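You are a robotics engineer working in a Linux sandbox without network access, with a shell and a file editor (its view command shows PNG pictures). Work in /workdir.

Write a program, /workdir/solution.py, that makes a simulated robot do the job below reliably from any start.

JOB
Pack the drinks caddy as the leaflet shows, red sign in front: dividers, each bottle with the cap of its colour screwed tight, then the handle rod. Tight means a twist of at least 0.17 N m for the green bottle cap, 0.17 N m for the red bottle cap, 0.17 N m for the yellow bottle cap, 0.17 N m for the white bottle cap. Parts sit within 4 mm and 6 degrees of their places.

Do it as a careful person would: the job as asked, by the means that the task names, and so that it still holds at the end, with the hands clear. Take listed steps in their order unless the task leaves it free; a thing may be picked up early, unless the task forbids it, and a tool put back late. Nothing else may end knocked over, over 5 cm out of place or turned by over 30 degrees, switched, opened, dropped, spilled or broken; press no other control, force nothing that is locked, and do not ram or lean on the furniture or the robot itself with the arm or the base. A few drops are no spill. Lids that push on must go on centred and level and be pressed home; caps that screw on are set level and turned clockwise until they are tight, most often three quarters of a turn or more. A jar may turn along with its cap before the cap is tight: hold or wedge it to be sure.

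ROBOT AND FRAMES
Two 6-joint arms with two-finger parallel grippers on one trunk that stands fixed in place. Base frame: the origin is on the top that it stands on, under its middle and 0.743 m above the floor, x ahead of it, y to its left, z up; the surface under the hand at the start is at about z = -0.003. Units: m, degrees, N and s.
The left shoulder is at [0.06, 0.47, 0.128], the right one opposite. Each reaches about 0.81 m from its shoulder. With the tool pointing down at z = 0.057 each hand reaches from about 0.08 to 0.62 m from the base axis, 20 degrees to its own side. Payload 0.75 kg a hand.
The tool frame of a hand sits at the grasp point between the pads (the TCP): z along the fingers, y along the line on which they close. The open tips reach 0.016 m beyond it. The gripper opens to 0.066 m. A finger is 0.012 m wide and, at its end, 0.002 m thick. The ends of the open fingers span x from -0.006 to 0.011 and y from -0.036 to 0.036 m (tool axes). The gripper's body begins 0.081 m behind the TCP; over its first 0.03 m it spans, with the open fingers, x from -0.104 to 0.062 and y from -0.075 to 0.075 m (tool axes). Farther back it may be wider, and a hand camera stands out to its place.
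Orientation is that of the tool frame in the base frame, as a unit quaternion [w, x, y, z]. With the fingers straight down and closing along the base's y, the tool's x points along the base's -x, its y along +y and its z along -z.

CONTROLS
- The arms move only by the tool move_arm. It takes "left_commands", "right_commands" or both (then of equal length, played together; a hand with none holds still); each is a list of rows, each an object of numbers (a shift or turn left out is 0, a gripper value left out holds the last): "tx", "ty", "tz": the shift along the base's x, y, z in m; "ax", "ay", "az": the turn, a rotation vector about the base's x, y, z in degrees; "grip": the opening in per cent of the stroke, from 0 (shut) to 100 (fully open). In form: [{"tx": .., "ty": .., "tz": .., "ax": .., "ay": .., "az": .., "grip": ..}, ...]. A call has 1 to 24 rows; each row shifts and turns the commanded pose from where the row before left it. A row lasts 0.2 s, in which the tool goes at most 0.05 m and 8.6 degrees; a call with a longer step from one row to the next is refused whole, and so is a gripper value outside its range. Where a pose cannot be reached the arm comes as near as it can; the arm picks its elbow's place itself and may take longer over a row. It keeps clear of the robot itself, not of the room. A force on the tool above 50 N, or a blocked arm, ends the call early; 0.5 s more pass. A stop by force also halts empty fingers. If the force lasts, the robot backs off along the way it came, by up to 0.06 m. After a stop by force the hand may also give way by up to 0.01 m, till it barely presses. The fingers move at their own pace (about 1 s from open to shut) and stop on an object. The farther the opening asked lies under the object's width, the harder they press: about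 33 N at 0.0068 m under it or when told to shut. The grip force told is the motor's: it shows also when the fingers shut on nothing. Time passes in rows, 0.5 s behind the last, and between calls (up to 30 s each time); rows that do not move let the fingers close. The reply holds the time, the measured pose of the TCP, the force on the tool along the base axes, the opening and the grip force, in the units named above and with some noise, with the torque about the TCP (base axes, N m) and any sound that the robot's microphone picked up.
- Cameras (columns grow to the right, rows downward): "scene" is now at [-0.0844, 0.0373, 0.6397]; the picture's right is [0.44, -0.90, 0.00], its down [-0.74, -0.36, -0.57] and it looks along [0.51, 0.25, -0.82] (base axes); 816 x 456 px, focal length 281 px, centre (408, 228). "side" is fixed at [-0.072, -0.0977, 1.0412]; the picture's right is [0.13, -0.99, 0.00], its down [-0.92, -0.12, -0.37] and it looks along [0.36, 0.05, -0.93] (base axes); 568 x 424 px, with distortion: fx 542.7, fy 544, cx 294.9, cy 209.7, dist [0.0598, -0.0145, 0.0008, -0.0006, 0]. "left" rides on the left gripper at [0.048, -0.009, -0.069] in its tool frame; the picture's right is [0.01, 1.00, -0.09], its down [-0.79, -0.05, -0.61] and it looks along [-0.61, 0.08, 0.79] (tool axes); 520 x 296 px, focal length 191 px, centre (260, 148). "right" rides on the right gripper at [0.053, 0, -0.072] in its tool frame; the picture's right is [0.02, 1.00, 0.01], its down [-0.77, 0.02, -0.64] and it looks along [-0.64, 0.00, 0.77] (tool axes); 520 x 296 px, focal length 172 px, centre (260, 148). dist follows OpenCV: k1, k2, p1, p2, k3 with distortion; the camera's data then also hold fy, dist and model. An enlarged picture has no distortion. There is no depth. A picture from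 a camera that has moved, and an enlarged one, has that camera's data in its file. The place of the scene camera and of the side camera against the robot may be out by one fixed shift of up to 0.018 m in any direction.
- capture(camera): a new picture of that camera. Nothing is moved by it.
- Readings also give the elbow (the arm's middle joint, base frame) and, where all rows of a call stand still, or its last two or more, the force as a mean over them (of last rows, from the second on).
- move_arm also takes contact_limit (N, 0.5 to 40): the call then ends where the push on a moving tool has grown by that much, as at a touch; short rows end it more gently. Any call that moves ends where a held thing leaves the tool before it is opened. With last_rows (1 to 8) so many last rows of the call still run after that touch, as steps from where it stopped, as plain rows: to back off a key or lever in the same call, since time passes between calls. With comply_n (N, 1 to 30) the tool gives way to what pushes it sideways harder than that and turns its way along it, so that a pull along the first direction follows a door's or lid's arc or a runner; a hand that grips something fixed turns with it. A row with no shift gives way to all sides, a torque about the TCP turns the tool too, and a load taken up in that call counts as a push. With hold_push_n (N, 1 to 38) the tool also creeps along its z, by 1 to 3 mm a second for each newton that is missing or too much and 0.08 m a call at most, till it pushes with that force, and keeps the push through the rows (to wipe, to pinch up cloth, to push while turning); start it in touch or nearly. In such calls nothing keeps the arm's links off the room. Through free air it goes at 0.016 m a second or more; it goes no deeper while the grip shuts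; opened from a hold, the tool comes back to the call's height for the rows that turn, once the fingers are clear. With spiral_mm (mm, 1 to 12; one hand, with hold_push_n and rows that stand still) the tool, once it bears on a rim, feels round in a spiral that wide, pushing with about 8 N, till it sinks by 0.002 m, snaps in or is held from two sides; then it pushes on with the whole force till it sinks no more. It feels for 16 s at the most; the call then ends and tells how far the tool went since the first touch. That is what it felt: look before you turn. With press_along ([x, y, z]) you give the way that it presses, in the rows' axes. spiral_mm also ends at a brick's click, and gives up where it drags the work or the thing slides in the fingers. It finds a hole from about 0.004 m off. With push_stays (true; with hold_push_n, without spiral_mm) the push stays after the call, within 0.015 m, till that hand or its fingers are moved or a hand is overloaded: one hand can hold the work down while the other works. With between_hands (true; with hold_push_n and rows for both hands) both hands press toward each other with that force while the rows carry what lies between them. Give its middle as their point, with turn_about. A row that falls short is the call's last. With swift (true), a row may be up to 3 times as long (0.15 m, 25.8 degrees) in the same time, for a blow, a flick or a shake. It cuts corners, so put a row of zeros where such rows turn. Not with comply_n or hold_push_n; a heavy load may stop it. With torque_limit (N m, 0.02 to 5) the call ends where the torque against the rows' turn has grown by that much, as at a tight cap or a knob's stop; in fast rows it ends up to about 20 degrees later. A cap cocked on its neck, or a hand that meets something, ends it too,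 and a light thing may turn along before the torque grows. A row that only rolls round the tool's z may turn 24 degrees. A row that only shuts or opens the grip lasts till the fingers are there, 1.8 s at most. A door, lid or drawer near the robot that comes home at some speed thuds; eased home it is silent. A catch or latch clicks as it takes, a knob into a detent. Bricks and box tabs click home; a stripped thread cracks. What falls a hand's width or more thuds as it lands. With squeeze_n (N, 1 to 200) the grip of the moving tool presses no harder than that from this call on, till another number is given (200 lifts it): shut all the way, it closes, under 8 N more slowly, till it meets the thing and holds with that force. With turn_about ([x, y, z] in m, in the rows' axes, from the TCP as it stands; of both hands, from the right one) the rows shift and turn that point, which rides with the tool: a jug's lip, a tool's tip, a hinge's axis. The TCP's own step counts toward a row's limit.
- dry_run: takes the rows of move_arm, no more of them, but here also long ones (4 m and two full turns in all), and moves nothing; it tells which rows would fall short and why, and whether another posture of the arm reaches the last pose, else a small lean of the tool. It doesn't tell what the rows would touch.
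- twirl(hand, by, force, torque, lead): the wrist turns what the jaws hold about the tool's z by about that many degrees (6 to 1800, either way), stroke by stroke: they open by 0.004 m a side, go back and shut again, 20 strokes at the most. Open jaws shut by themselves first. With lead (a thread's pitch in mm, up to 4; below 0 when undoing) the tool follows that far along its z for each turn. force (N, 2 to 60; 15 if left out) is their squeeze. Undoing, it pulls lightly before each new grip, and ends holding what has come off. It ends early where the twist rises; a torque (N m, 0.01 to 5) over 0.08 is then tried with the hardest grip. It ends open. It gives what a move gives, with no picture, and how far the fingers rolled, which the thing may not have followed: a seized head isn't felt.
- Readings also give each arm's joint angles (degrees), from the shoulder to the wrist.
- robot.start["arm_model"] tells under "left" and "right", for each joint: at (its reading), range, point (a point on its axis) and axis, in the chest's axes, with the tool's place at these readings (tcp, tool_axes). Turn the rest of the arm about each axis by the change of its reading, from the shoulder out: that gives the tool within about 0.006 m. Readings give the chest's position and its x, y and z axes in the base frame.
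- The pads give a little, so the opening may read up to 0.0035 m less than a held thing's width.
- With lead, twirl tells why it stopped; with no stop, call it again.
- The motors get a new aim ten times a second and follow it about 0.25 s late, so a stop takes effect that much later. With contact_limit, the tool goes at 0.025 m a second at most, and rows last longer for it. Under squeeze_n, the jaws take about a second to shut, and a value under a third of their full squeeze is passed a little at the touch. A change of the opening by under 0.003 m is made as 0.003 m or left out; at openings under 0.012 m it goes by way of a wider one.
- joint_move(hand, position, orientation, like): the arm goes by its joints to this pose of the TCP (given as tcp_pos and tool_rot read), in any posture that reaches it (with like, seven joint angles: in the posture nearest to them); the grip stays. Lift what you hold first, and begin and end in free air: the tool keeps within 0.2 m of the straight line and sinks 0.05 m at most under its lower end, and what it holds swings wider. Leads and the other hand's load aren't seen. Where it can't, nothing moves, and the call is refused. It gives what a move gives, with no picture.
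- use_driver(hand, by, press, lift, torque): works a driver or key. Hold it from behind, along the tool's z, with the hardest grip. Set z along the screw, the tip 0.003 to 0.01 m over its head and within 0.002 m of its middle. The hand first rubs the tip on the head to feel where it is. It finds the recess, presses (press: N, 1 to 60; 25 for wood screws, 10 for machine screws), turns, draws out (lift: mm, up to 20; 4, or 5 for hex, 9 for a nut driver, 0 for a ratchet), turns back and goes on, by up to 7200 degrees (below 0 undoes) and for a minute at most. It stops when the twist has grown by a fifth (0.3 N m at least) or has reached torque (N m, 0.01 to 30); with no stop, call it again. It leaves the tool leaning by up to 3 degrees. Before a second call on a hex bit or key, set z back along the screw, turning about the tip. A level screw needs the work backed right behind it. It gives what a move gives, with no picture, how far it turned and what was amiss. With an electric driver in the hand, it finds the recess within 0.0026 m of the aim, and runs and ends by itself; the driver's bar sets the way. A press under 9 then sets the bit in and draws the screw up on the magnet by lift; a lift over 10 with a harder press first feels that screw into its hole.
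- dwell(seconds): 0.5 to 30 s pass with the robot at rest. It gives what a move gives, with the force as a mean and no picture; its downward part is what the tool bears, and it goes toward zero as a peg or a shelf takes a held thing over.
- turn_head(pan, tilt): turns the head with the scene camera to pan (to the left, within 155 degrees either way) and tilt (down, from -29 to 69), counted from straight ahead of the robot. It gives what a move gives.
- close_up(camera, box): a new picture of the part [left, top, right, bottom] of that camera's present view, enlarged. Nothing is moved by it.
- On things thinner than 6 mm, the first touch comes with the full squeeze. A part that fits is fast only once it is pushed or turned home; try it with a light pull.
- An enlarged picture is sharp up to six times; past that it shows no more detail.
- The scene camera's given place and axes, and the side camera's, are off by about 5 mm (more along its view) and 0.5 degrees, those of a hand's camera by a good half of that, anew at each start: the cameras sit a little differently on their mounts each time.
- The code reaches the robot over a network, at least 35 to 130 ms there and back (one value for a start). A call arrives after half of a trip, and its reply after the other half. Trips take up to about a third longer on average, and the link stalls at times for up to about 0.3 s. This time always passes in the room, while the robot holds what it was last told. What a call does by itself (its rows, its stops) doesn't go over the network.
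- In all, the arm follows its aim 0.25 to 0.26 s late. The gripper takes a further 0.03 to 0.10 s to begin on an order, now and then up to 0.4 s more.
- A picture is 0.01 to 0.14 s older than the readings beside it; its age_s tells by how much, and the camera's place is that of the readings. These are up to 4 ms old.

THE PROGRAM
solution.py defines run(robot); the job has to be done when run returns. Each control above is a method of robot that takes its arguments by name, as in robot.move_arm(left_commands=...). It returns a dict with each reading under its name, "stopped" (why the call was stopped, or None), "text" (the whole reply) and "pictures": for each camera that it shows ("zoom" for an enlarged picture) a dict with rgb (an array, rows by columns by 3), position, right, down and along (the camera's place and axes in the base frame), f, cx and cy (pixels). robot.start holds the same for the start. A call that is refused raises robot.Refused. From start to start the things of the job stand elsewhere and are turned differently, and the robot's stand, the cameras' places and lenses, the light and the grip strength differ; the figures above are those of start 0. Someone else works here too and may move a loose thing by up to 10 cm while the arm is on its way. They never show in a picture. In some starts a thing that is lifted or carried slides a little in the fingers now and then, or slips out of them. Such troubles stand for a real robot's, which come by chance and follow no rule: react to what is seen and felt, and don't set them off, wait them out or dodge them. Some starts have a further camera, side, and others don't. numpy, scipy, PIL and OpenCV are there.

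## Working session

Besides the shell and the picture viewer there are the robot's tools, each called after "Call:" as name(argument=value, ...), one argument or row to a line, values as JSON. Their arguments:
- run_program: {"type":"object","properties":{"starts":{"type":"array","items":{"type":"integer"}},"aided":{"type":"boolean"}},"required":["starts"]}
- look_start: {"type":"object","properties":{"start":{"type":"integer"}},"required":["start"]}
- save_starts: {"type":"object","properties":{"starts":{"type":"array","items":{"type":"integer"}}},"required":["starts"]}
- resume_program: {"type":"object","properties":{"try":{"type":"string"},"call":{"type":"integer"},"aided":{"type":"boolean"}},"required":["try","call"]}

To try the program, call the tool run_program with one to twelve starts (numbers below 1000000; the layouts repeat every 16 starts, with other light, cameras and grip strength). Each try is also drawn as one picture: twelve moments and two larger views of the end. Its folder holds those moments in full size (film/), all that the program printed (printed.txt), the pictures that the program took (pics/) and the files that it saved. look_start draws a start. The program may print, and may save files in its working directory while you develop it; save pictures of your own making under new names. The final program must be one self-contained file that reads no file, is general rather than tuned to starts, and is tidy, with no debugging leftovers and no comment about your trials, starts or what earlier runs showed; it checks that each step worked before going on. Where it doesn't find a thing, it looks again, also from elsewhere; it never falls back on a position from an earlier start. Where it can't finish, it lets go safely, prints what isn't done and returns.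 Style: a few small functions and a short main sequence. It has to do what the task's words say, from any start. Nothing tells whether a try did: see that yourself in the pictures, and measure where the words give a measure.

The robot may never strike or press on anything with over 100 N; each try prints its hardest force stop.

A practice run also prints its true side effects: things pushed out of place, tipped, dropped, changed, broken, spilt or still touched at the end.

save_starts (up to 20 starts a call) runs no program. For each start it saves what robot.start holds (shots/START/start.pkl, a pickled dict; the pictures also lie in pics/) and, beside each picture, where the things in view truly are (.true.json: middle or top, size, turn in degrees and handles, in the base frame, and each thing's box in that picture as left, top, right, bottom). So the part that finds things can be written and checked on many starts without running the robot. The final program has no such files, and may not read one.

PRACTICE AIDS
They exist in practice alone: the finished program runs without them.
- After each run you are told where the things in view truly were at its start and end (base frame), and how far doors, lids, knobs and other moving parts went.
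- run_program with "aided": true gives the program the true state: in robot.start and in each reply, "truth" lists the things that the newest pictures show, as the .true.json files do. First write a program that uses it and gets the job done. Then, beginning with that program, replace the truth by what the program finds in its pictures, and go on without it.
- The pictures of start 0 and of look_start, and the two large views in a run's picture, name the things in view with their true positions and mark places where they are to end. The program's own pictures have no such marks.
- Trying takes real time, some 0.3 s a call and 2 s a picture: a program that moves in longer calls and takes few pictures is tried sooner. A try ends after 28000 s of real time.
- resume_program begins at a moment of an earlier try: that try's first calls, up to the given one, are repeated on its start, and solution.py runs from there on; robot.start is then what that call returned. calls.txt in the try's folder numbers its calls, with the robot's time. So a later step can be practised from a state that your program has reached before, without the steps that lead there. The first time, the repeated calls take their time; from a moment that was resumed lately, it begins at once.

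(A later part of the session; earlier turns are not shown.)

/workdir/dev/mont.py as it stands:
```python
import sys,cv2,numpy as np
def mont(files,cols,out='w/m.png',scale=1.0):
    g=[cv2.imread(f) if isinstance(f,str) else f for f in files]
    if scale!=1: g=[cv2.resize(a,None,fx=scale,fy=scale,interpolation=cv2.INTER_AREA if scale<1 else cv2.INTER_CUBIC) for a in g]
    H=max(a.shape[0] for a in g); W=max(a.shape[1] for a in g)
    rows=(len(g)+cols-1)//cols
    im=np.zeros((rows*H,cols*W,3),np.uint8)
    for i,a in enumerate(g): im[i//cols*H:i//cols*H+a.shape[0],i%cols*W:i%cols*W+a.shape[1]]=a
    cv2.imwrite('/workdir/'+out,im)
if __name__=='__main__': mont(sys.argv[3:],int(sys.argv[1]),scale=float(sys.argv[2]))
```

View /workdir/w/m.png

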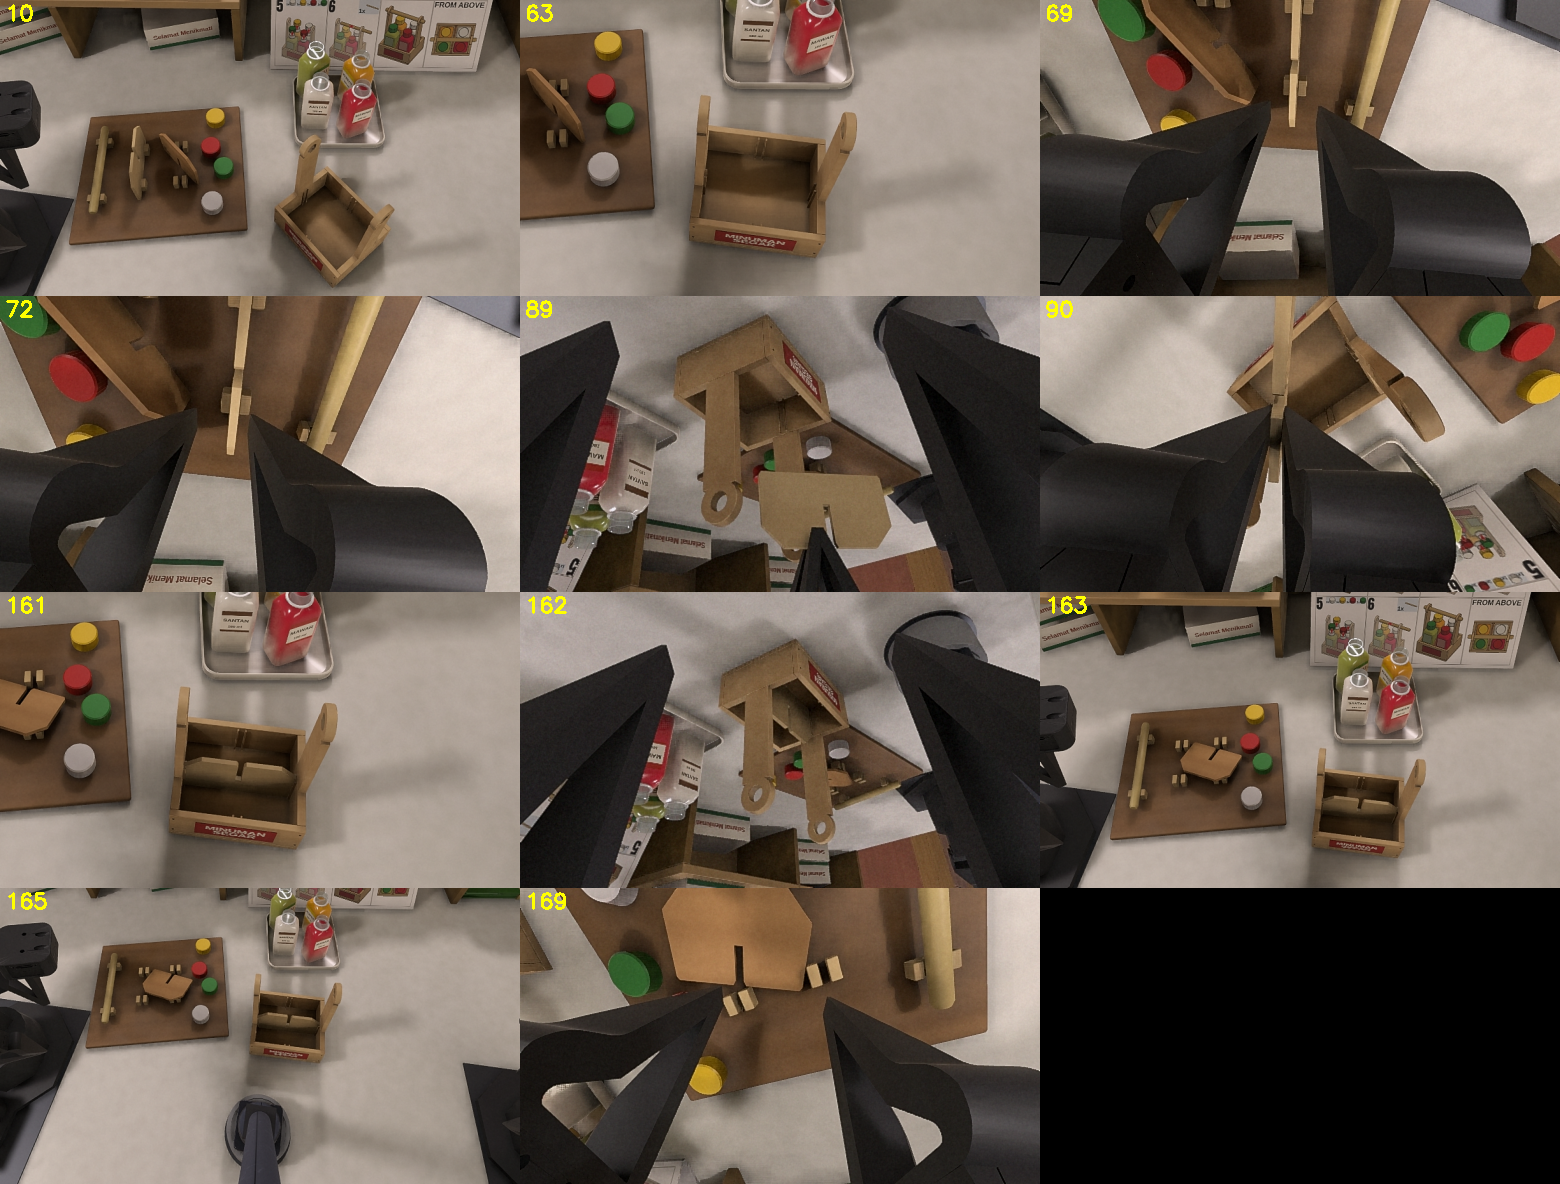

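```bash
cd /workdir && python3 - <<'EOF'
import sys,cv2,glob,re,os
sys.path.insert(0,'dev')
from mont import mont
ims=[]
for s in range(154,166):
    fs=sorted(glob.glob(f'runs/065_start{s}/pics/*_zoom.png'),key=lambda f:int(os.path.basename(f).split('_')[0]))
    im=cv2.imread(fs[-1]); h,w=im.shape[:2]
    im=cv2.resize(im[:,w//2-h//2-40:w//2+h//2+40],(400,340),interpolation=cv2.INTER_AREA)
    cv2.putText(im,str(s),(5,20),0,0.7,(0,255,255),2); ims.append(im)
mont(ims,4)
print([int(os.path.basename(f).split('_')[0]) for f in sorted(glob.glob('runs/065_start156/pics/*_zoom.png'),key=lambda f:int(os.path.basename(f).split('_')[0])) if 560<int(os.path.basename(f).split('_')[0])<900])
EOF
cat runs/065_start156/printed.txt; grep -v "move_arm$\|close_up$" runs/065_start156/calls.txt | head -20
```

```text
[569, 570, 571, 572, 575, 576, 583, 585, 594, 595, 599, 600, 604, 605, 613, 614, 618, 619, 623, 624, 635, 636, 641, 642, 650, 654, 668, 669, 674, 675, 680, 681, 685, 686, 692, 693, 695, 696, 702, 703, 704, 711, 713, 729, 730, 735, 736, 743, 744, 746, 747, 750, 751, 753, 754, 760, 761, 762, 769, 772, 786, 787, 791, 792, 796, 797, 804, 805, 808, 809, 813, 814, 816, 817, 823, 824, 825, 830, 833, 848, 849, 855, 856, 861, 862, 864, 865, 874, 875, 876, 877, 883, 884, 885, 895, 897]
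Trouble: the short divider is not as expected.
Trouble: the fingers do not get round the short divider.
Trouble: the fingers do not get round the white bottle.
Trouble: stopped in row 1 (right hand): the held thing left the tool; the commanded pose is now the measured one.
7 9.4 s turn_head
8 9.4 s capture
839 1051.5 s joint_move
1042 1247.9 s joint_move
1049 1260.3 s joint_move
1245 1447.5 s joint_move
1252 1460.6 s joint_move
1441 1648.6 s joint_move
1449 1662.3 s joint_move
1638 1844.7 s joint_move
```

View /workdir/w/m.png

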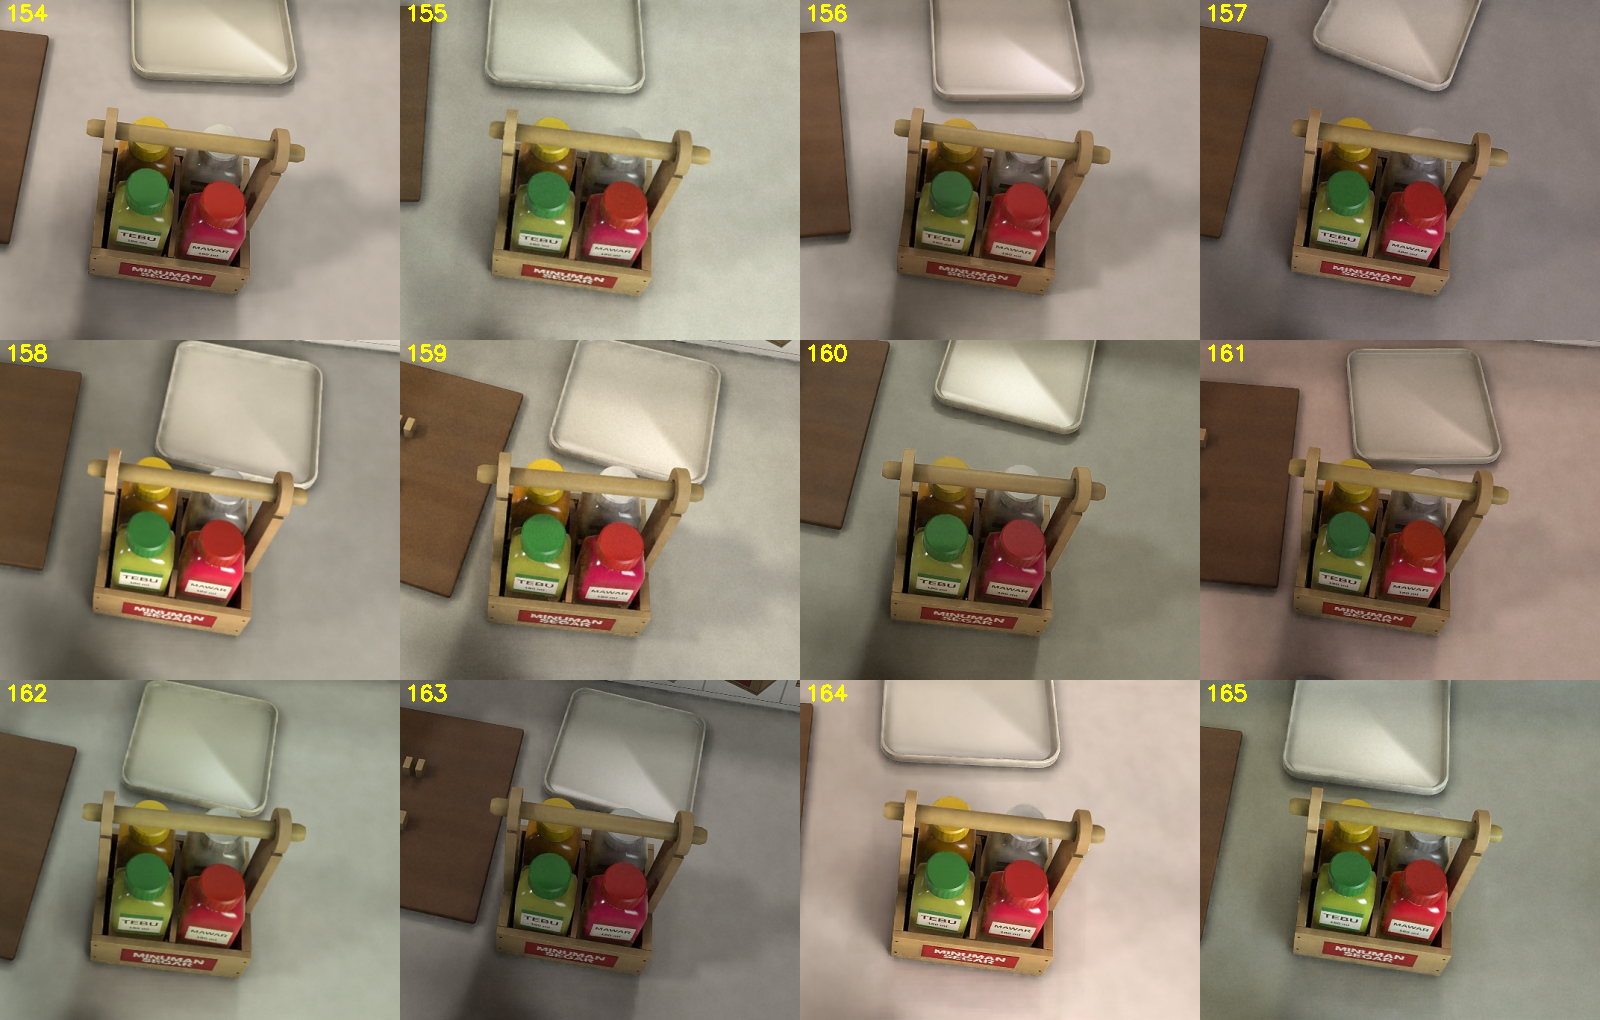

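```bash
cd /workdir && python3 - <<'EOF'
import sys,cv2,glob,re,os
sys.path.insert(0,'dev')
from mont import mont
num=lambda f:int(os.path.basename(f).split('_')[0])
fs=[f for f in sorted(glob.glob('runs/065_start156/pics/*_zoom.png'),key=num) if 490<num(f)<600]
print([num(f) for f in fs])
ims=[]
for f in fs[-24:]:
    im=cv2.resize(cv2.imread(f),(400,228),interpolation=cv2.INTER_AREA)
    cv2.putText(im,str(num(f)),(5,20),0,0.7,(0,255,255),2); ims.append(im)
mont(ims,4)
ims=[]
for s in (155,157,158,161,163,164):
    im=cv2.imread(f'runs/065_start{s}/film.png')[:600]
    im=cv2.resize(im,None,fx=0.75,fy=0.75,interpolation=cv2.INTER_AREA)
    cv2.putText(im,str(s),(60,25),0,0.8,(0,255,255),2); ims.append(im)
mont(ims,2,out='w/m2.png')
EOF
```

```text
[493, 494, 503, 505, 523, 524, 527, 529, 541, 542, 545, 546, 550, 551, 556, 557, 569, 570, 571, 572, 575, 576, 583, 585, 594, 595, 599]
```

View /workdir/w/m.png

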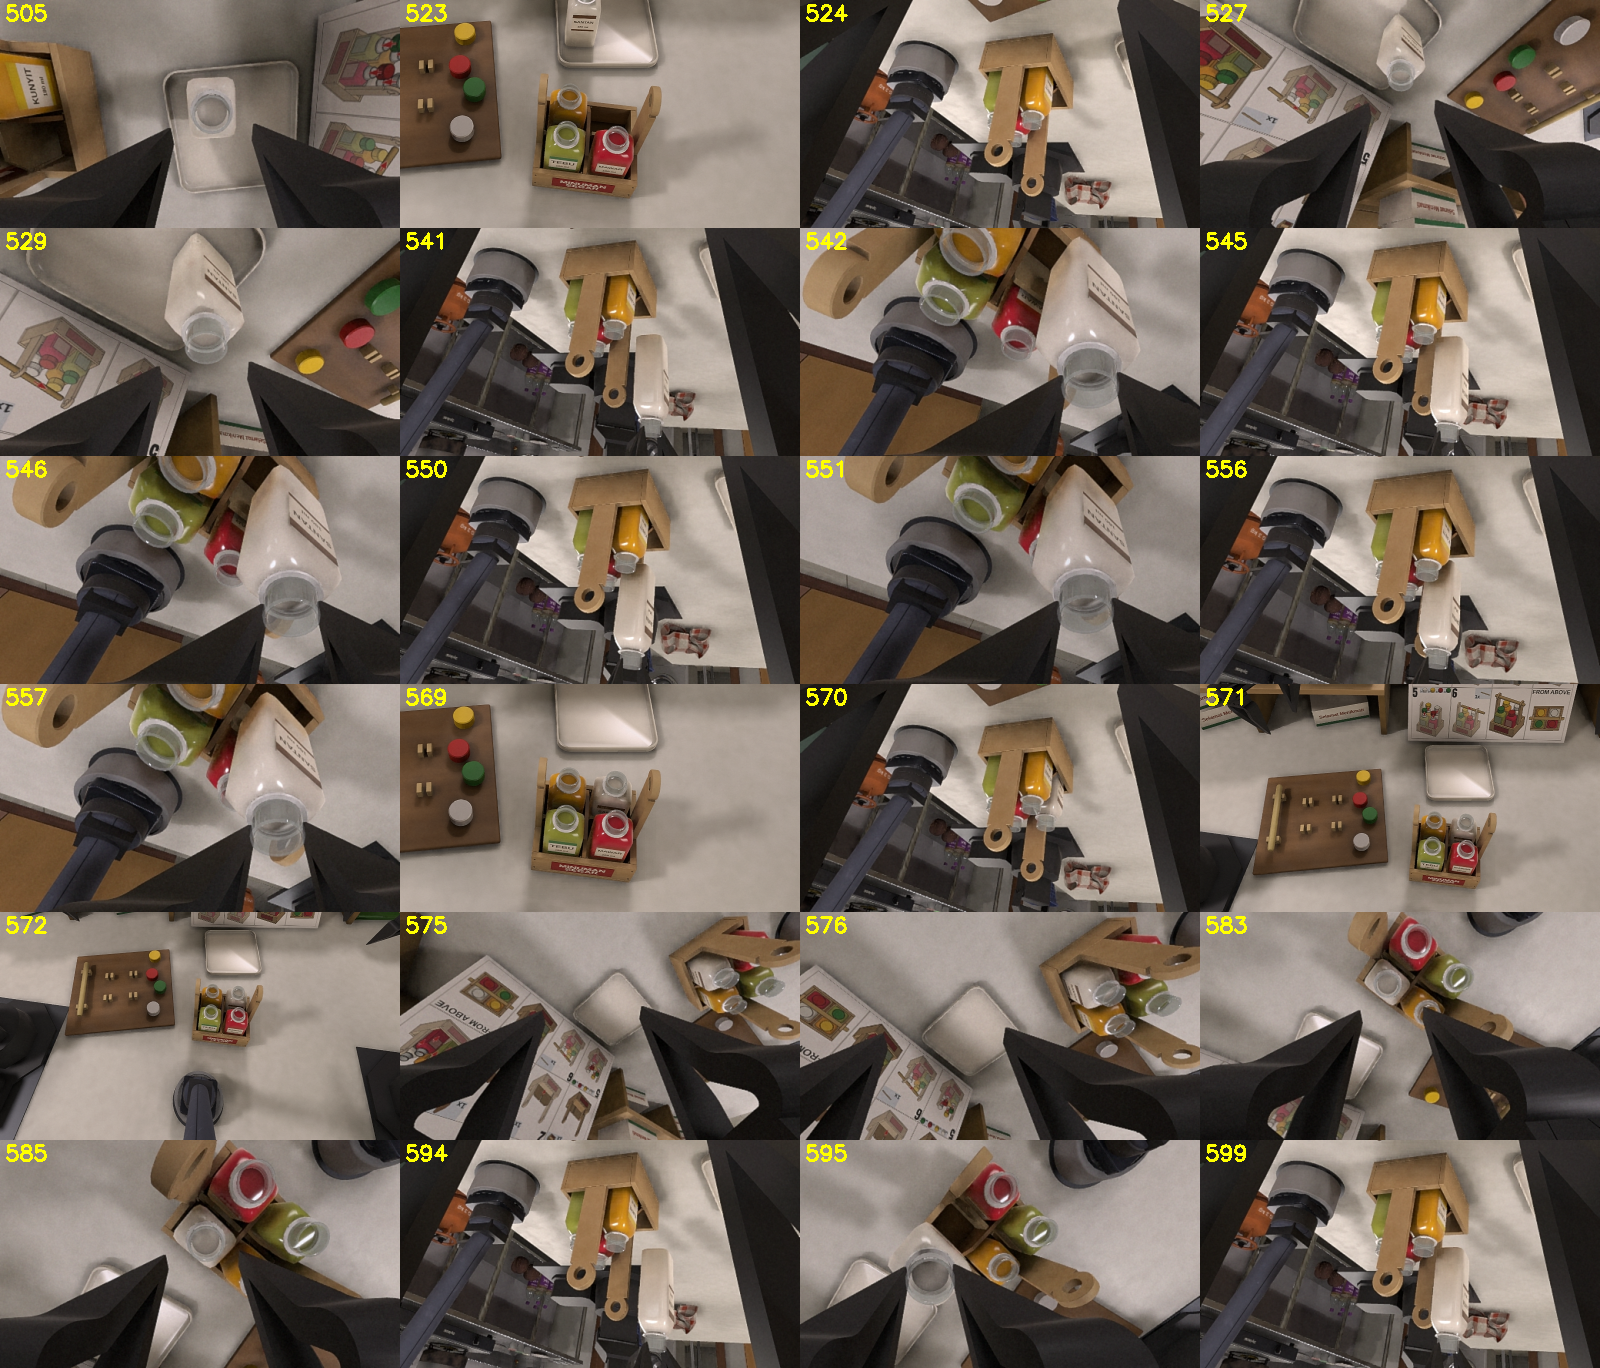

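View /workdir/w/m2.png

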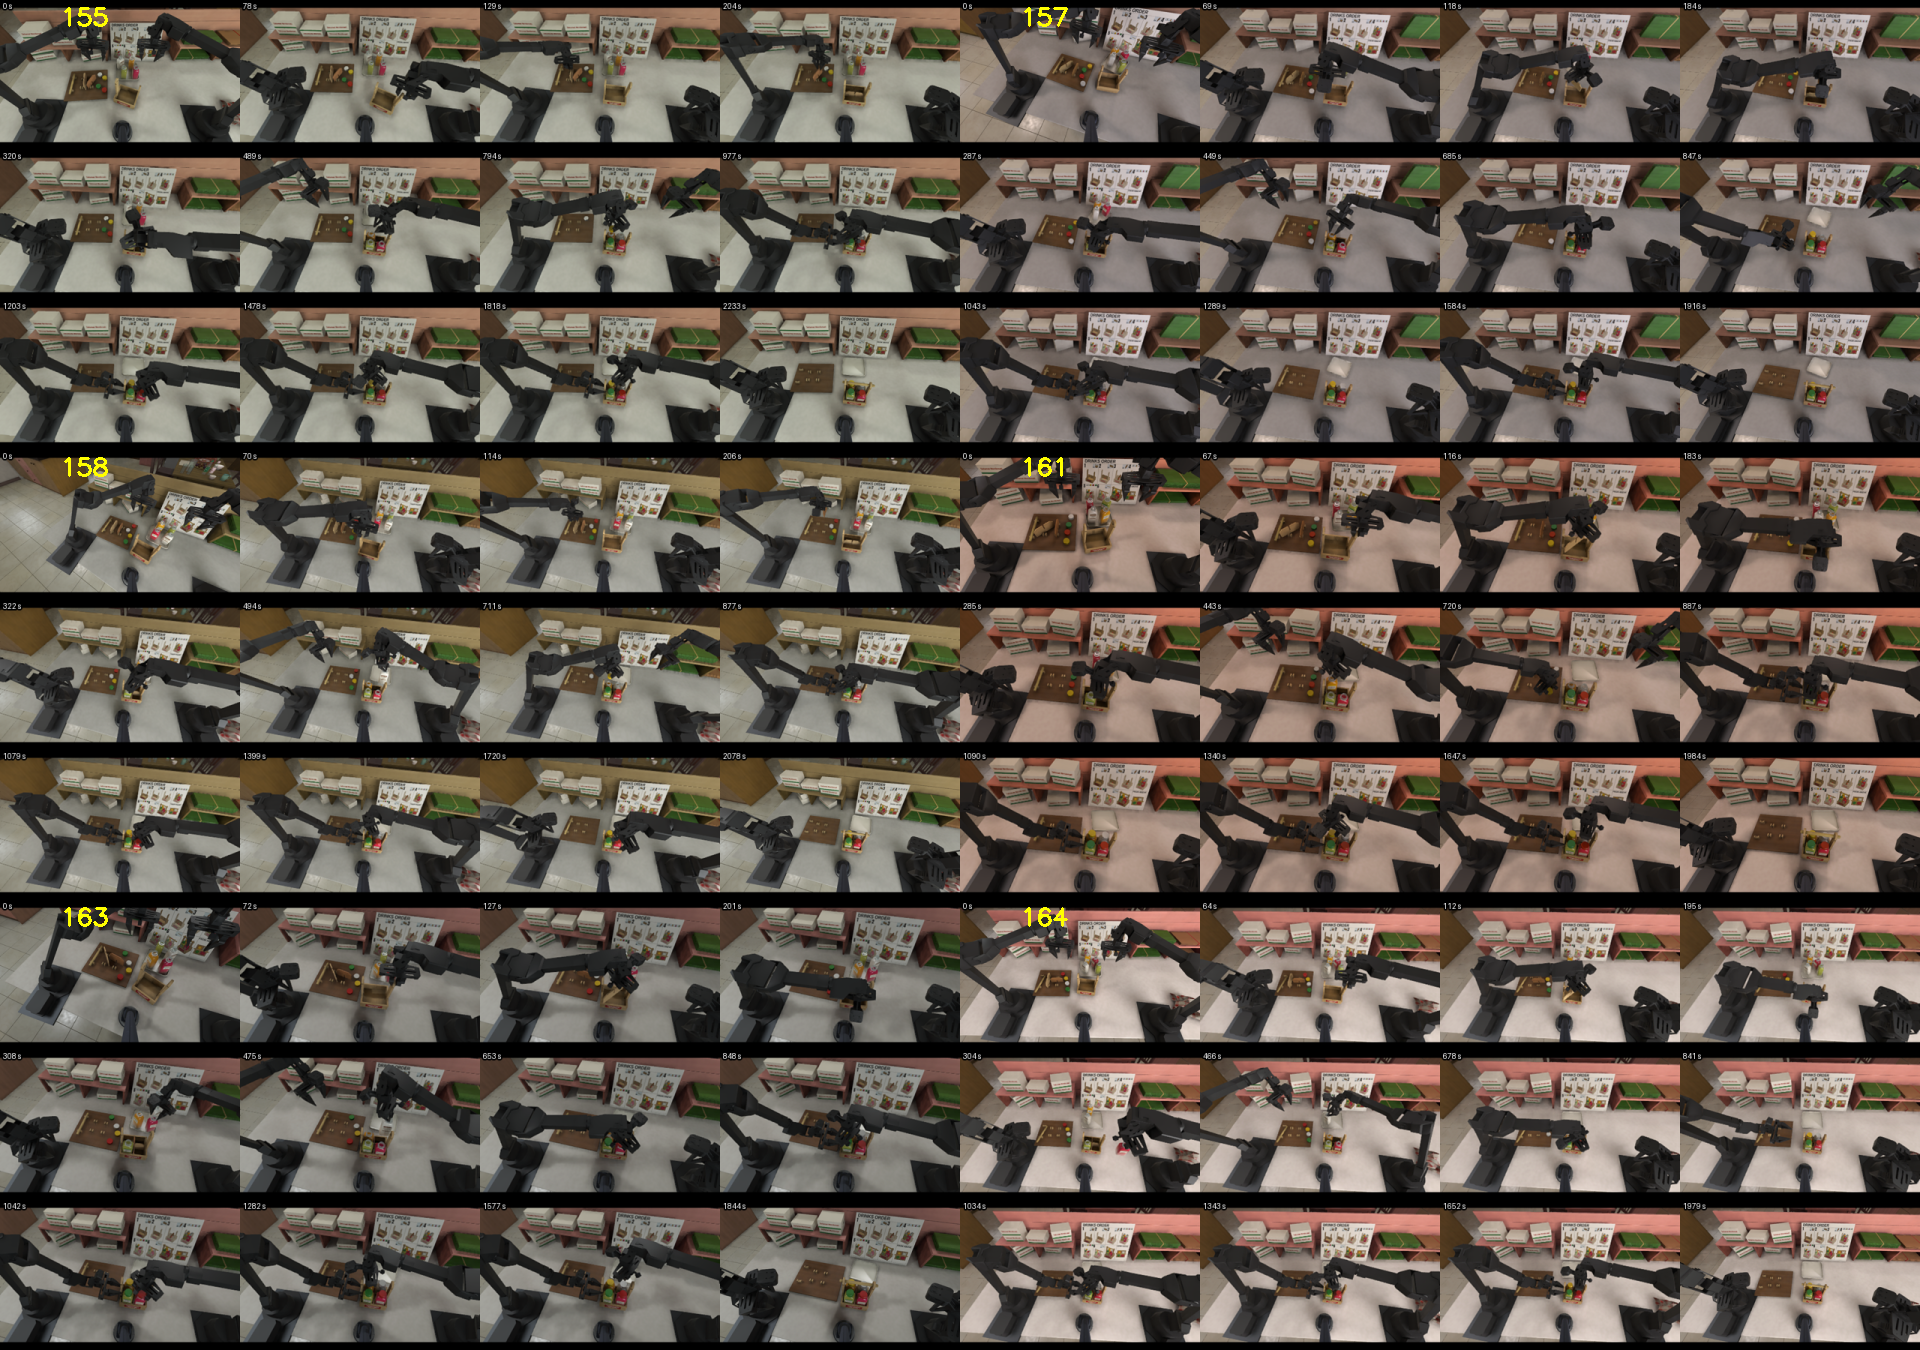

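```bash
cd /workdir && cmp solution.py w/final_065.py && echo "same as run"; python3 -m py_compile solution.py && echo compiles; grep -nE "truth|pickle|imwrite|imread|\bopen\(|TODO|debug" solution.py; grep -nE "^(import|from) |print\(" solution.py
```

```text
same as run
compiles
2:from contextlib import contextmanager, suppress
3:from functools import lru_cache
4:from itertools import product
6:import cv2
7:import numpy as np
8:from numpy.linalg import inv, norm
9:from scipy.spatial import ConvexHull
10:from scipy.spatial.transform import Rotation
1774:            print(f"Trouble: {trouble}.")
1798:        print(f"Stopped: {trouble}. Not done:", ", ".join(f"{step.__name__.replace('_', ' ')} ({name})" for step, name in steps))
```

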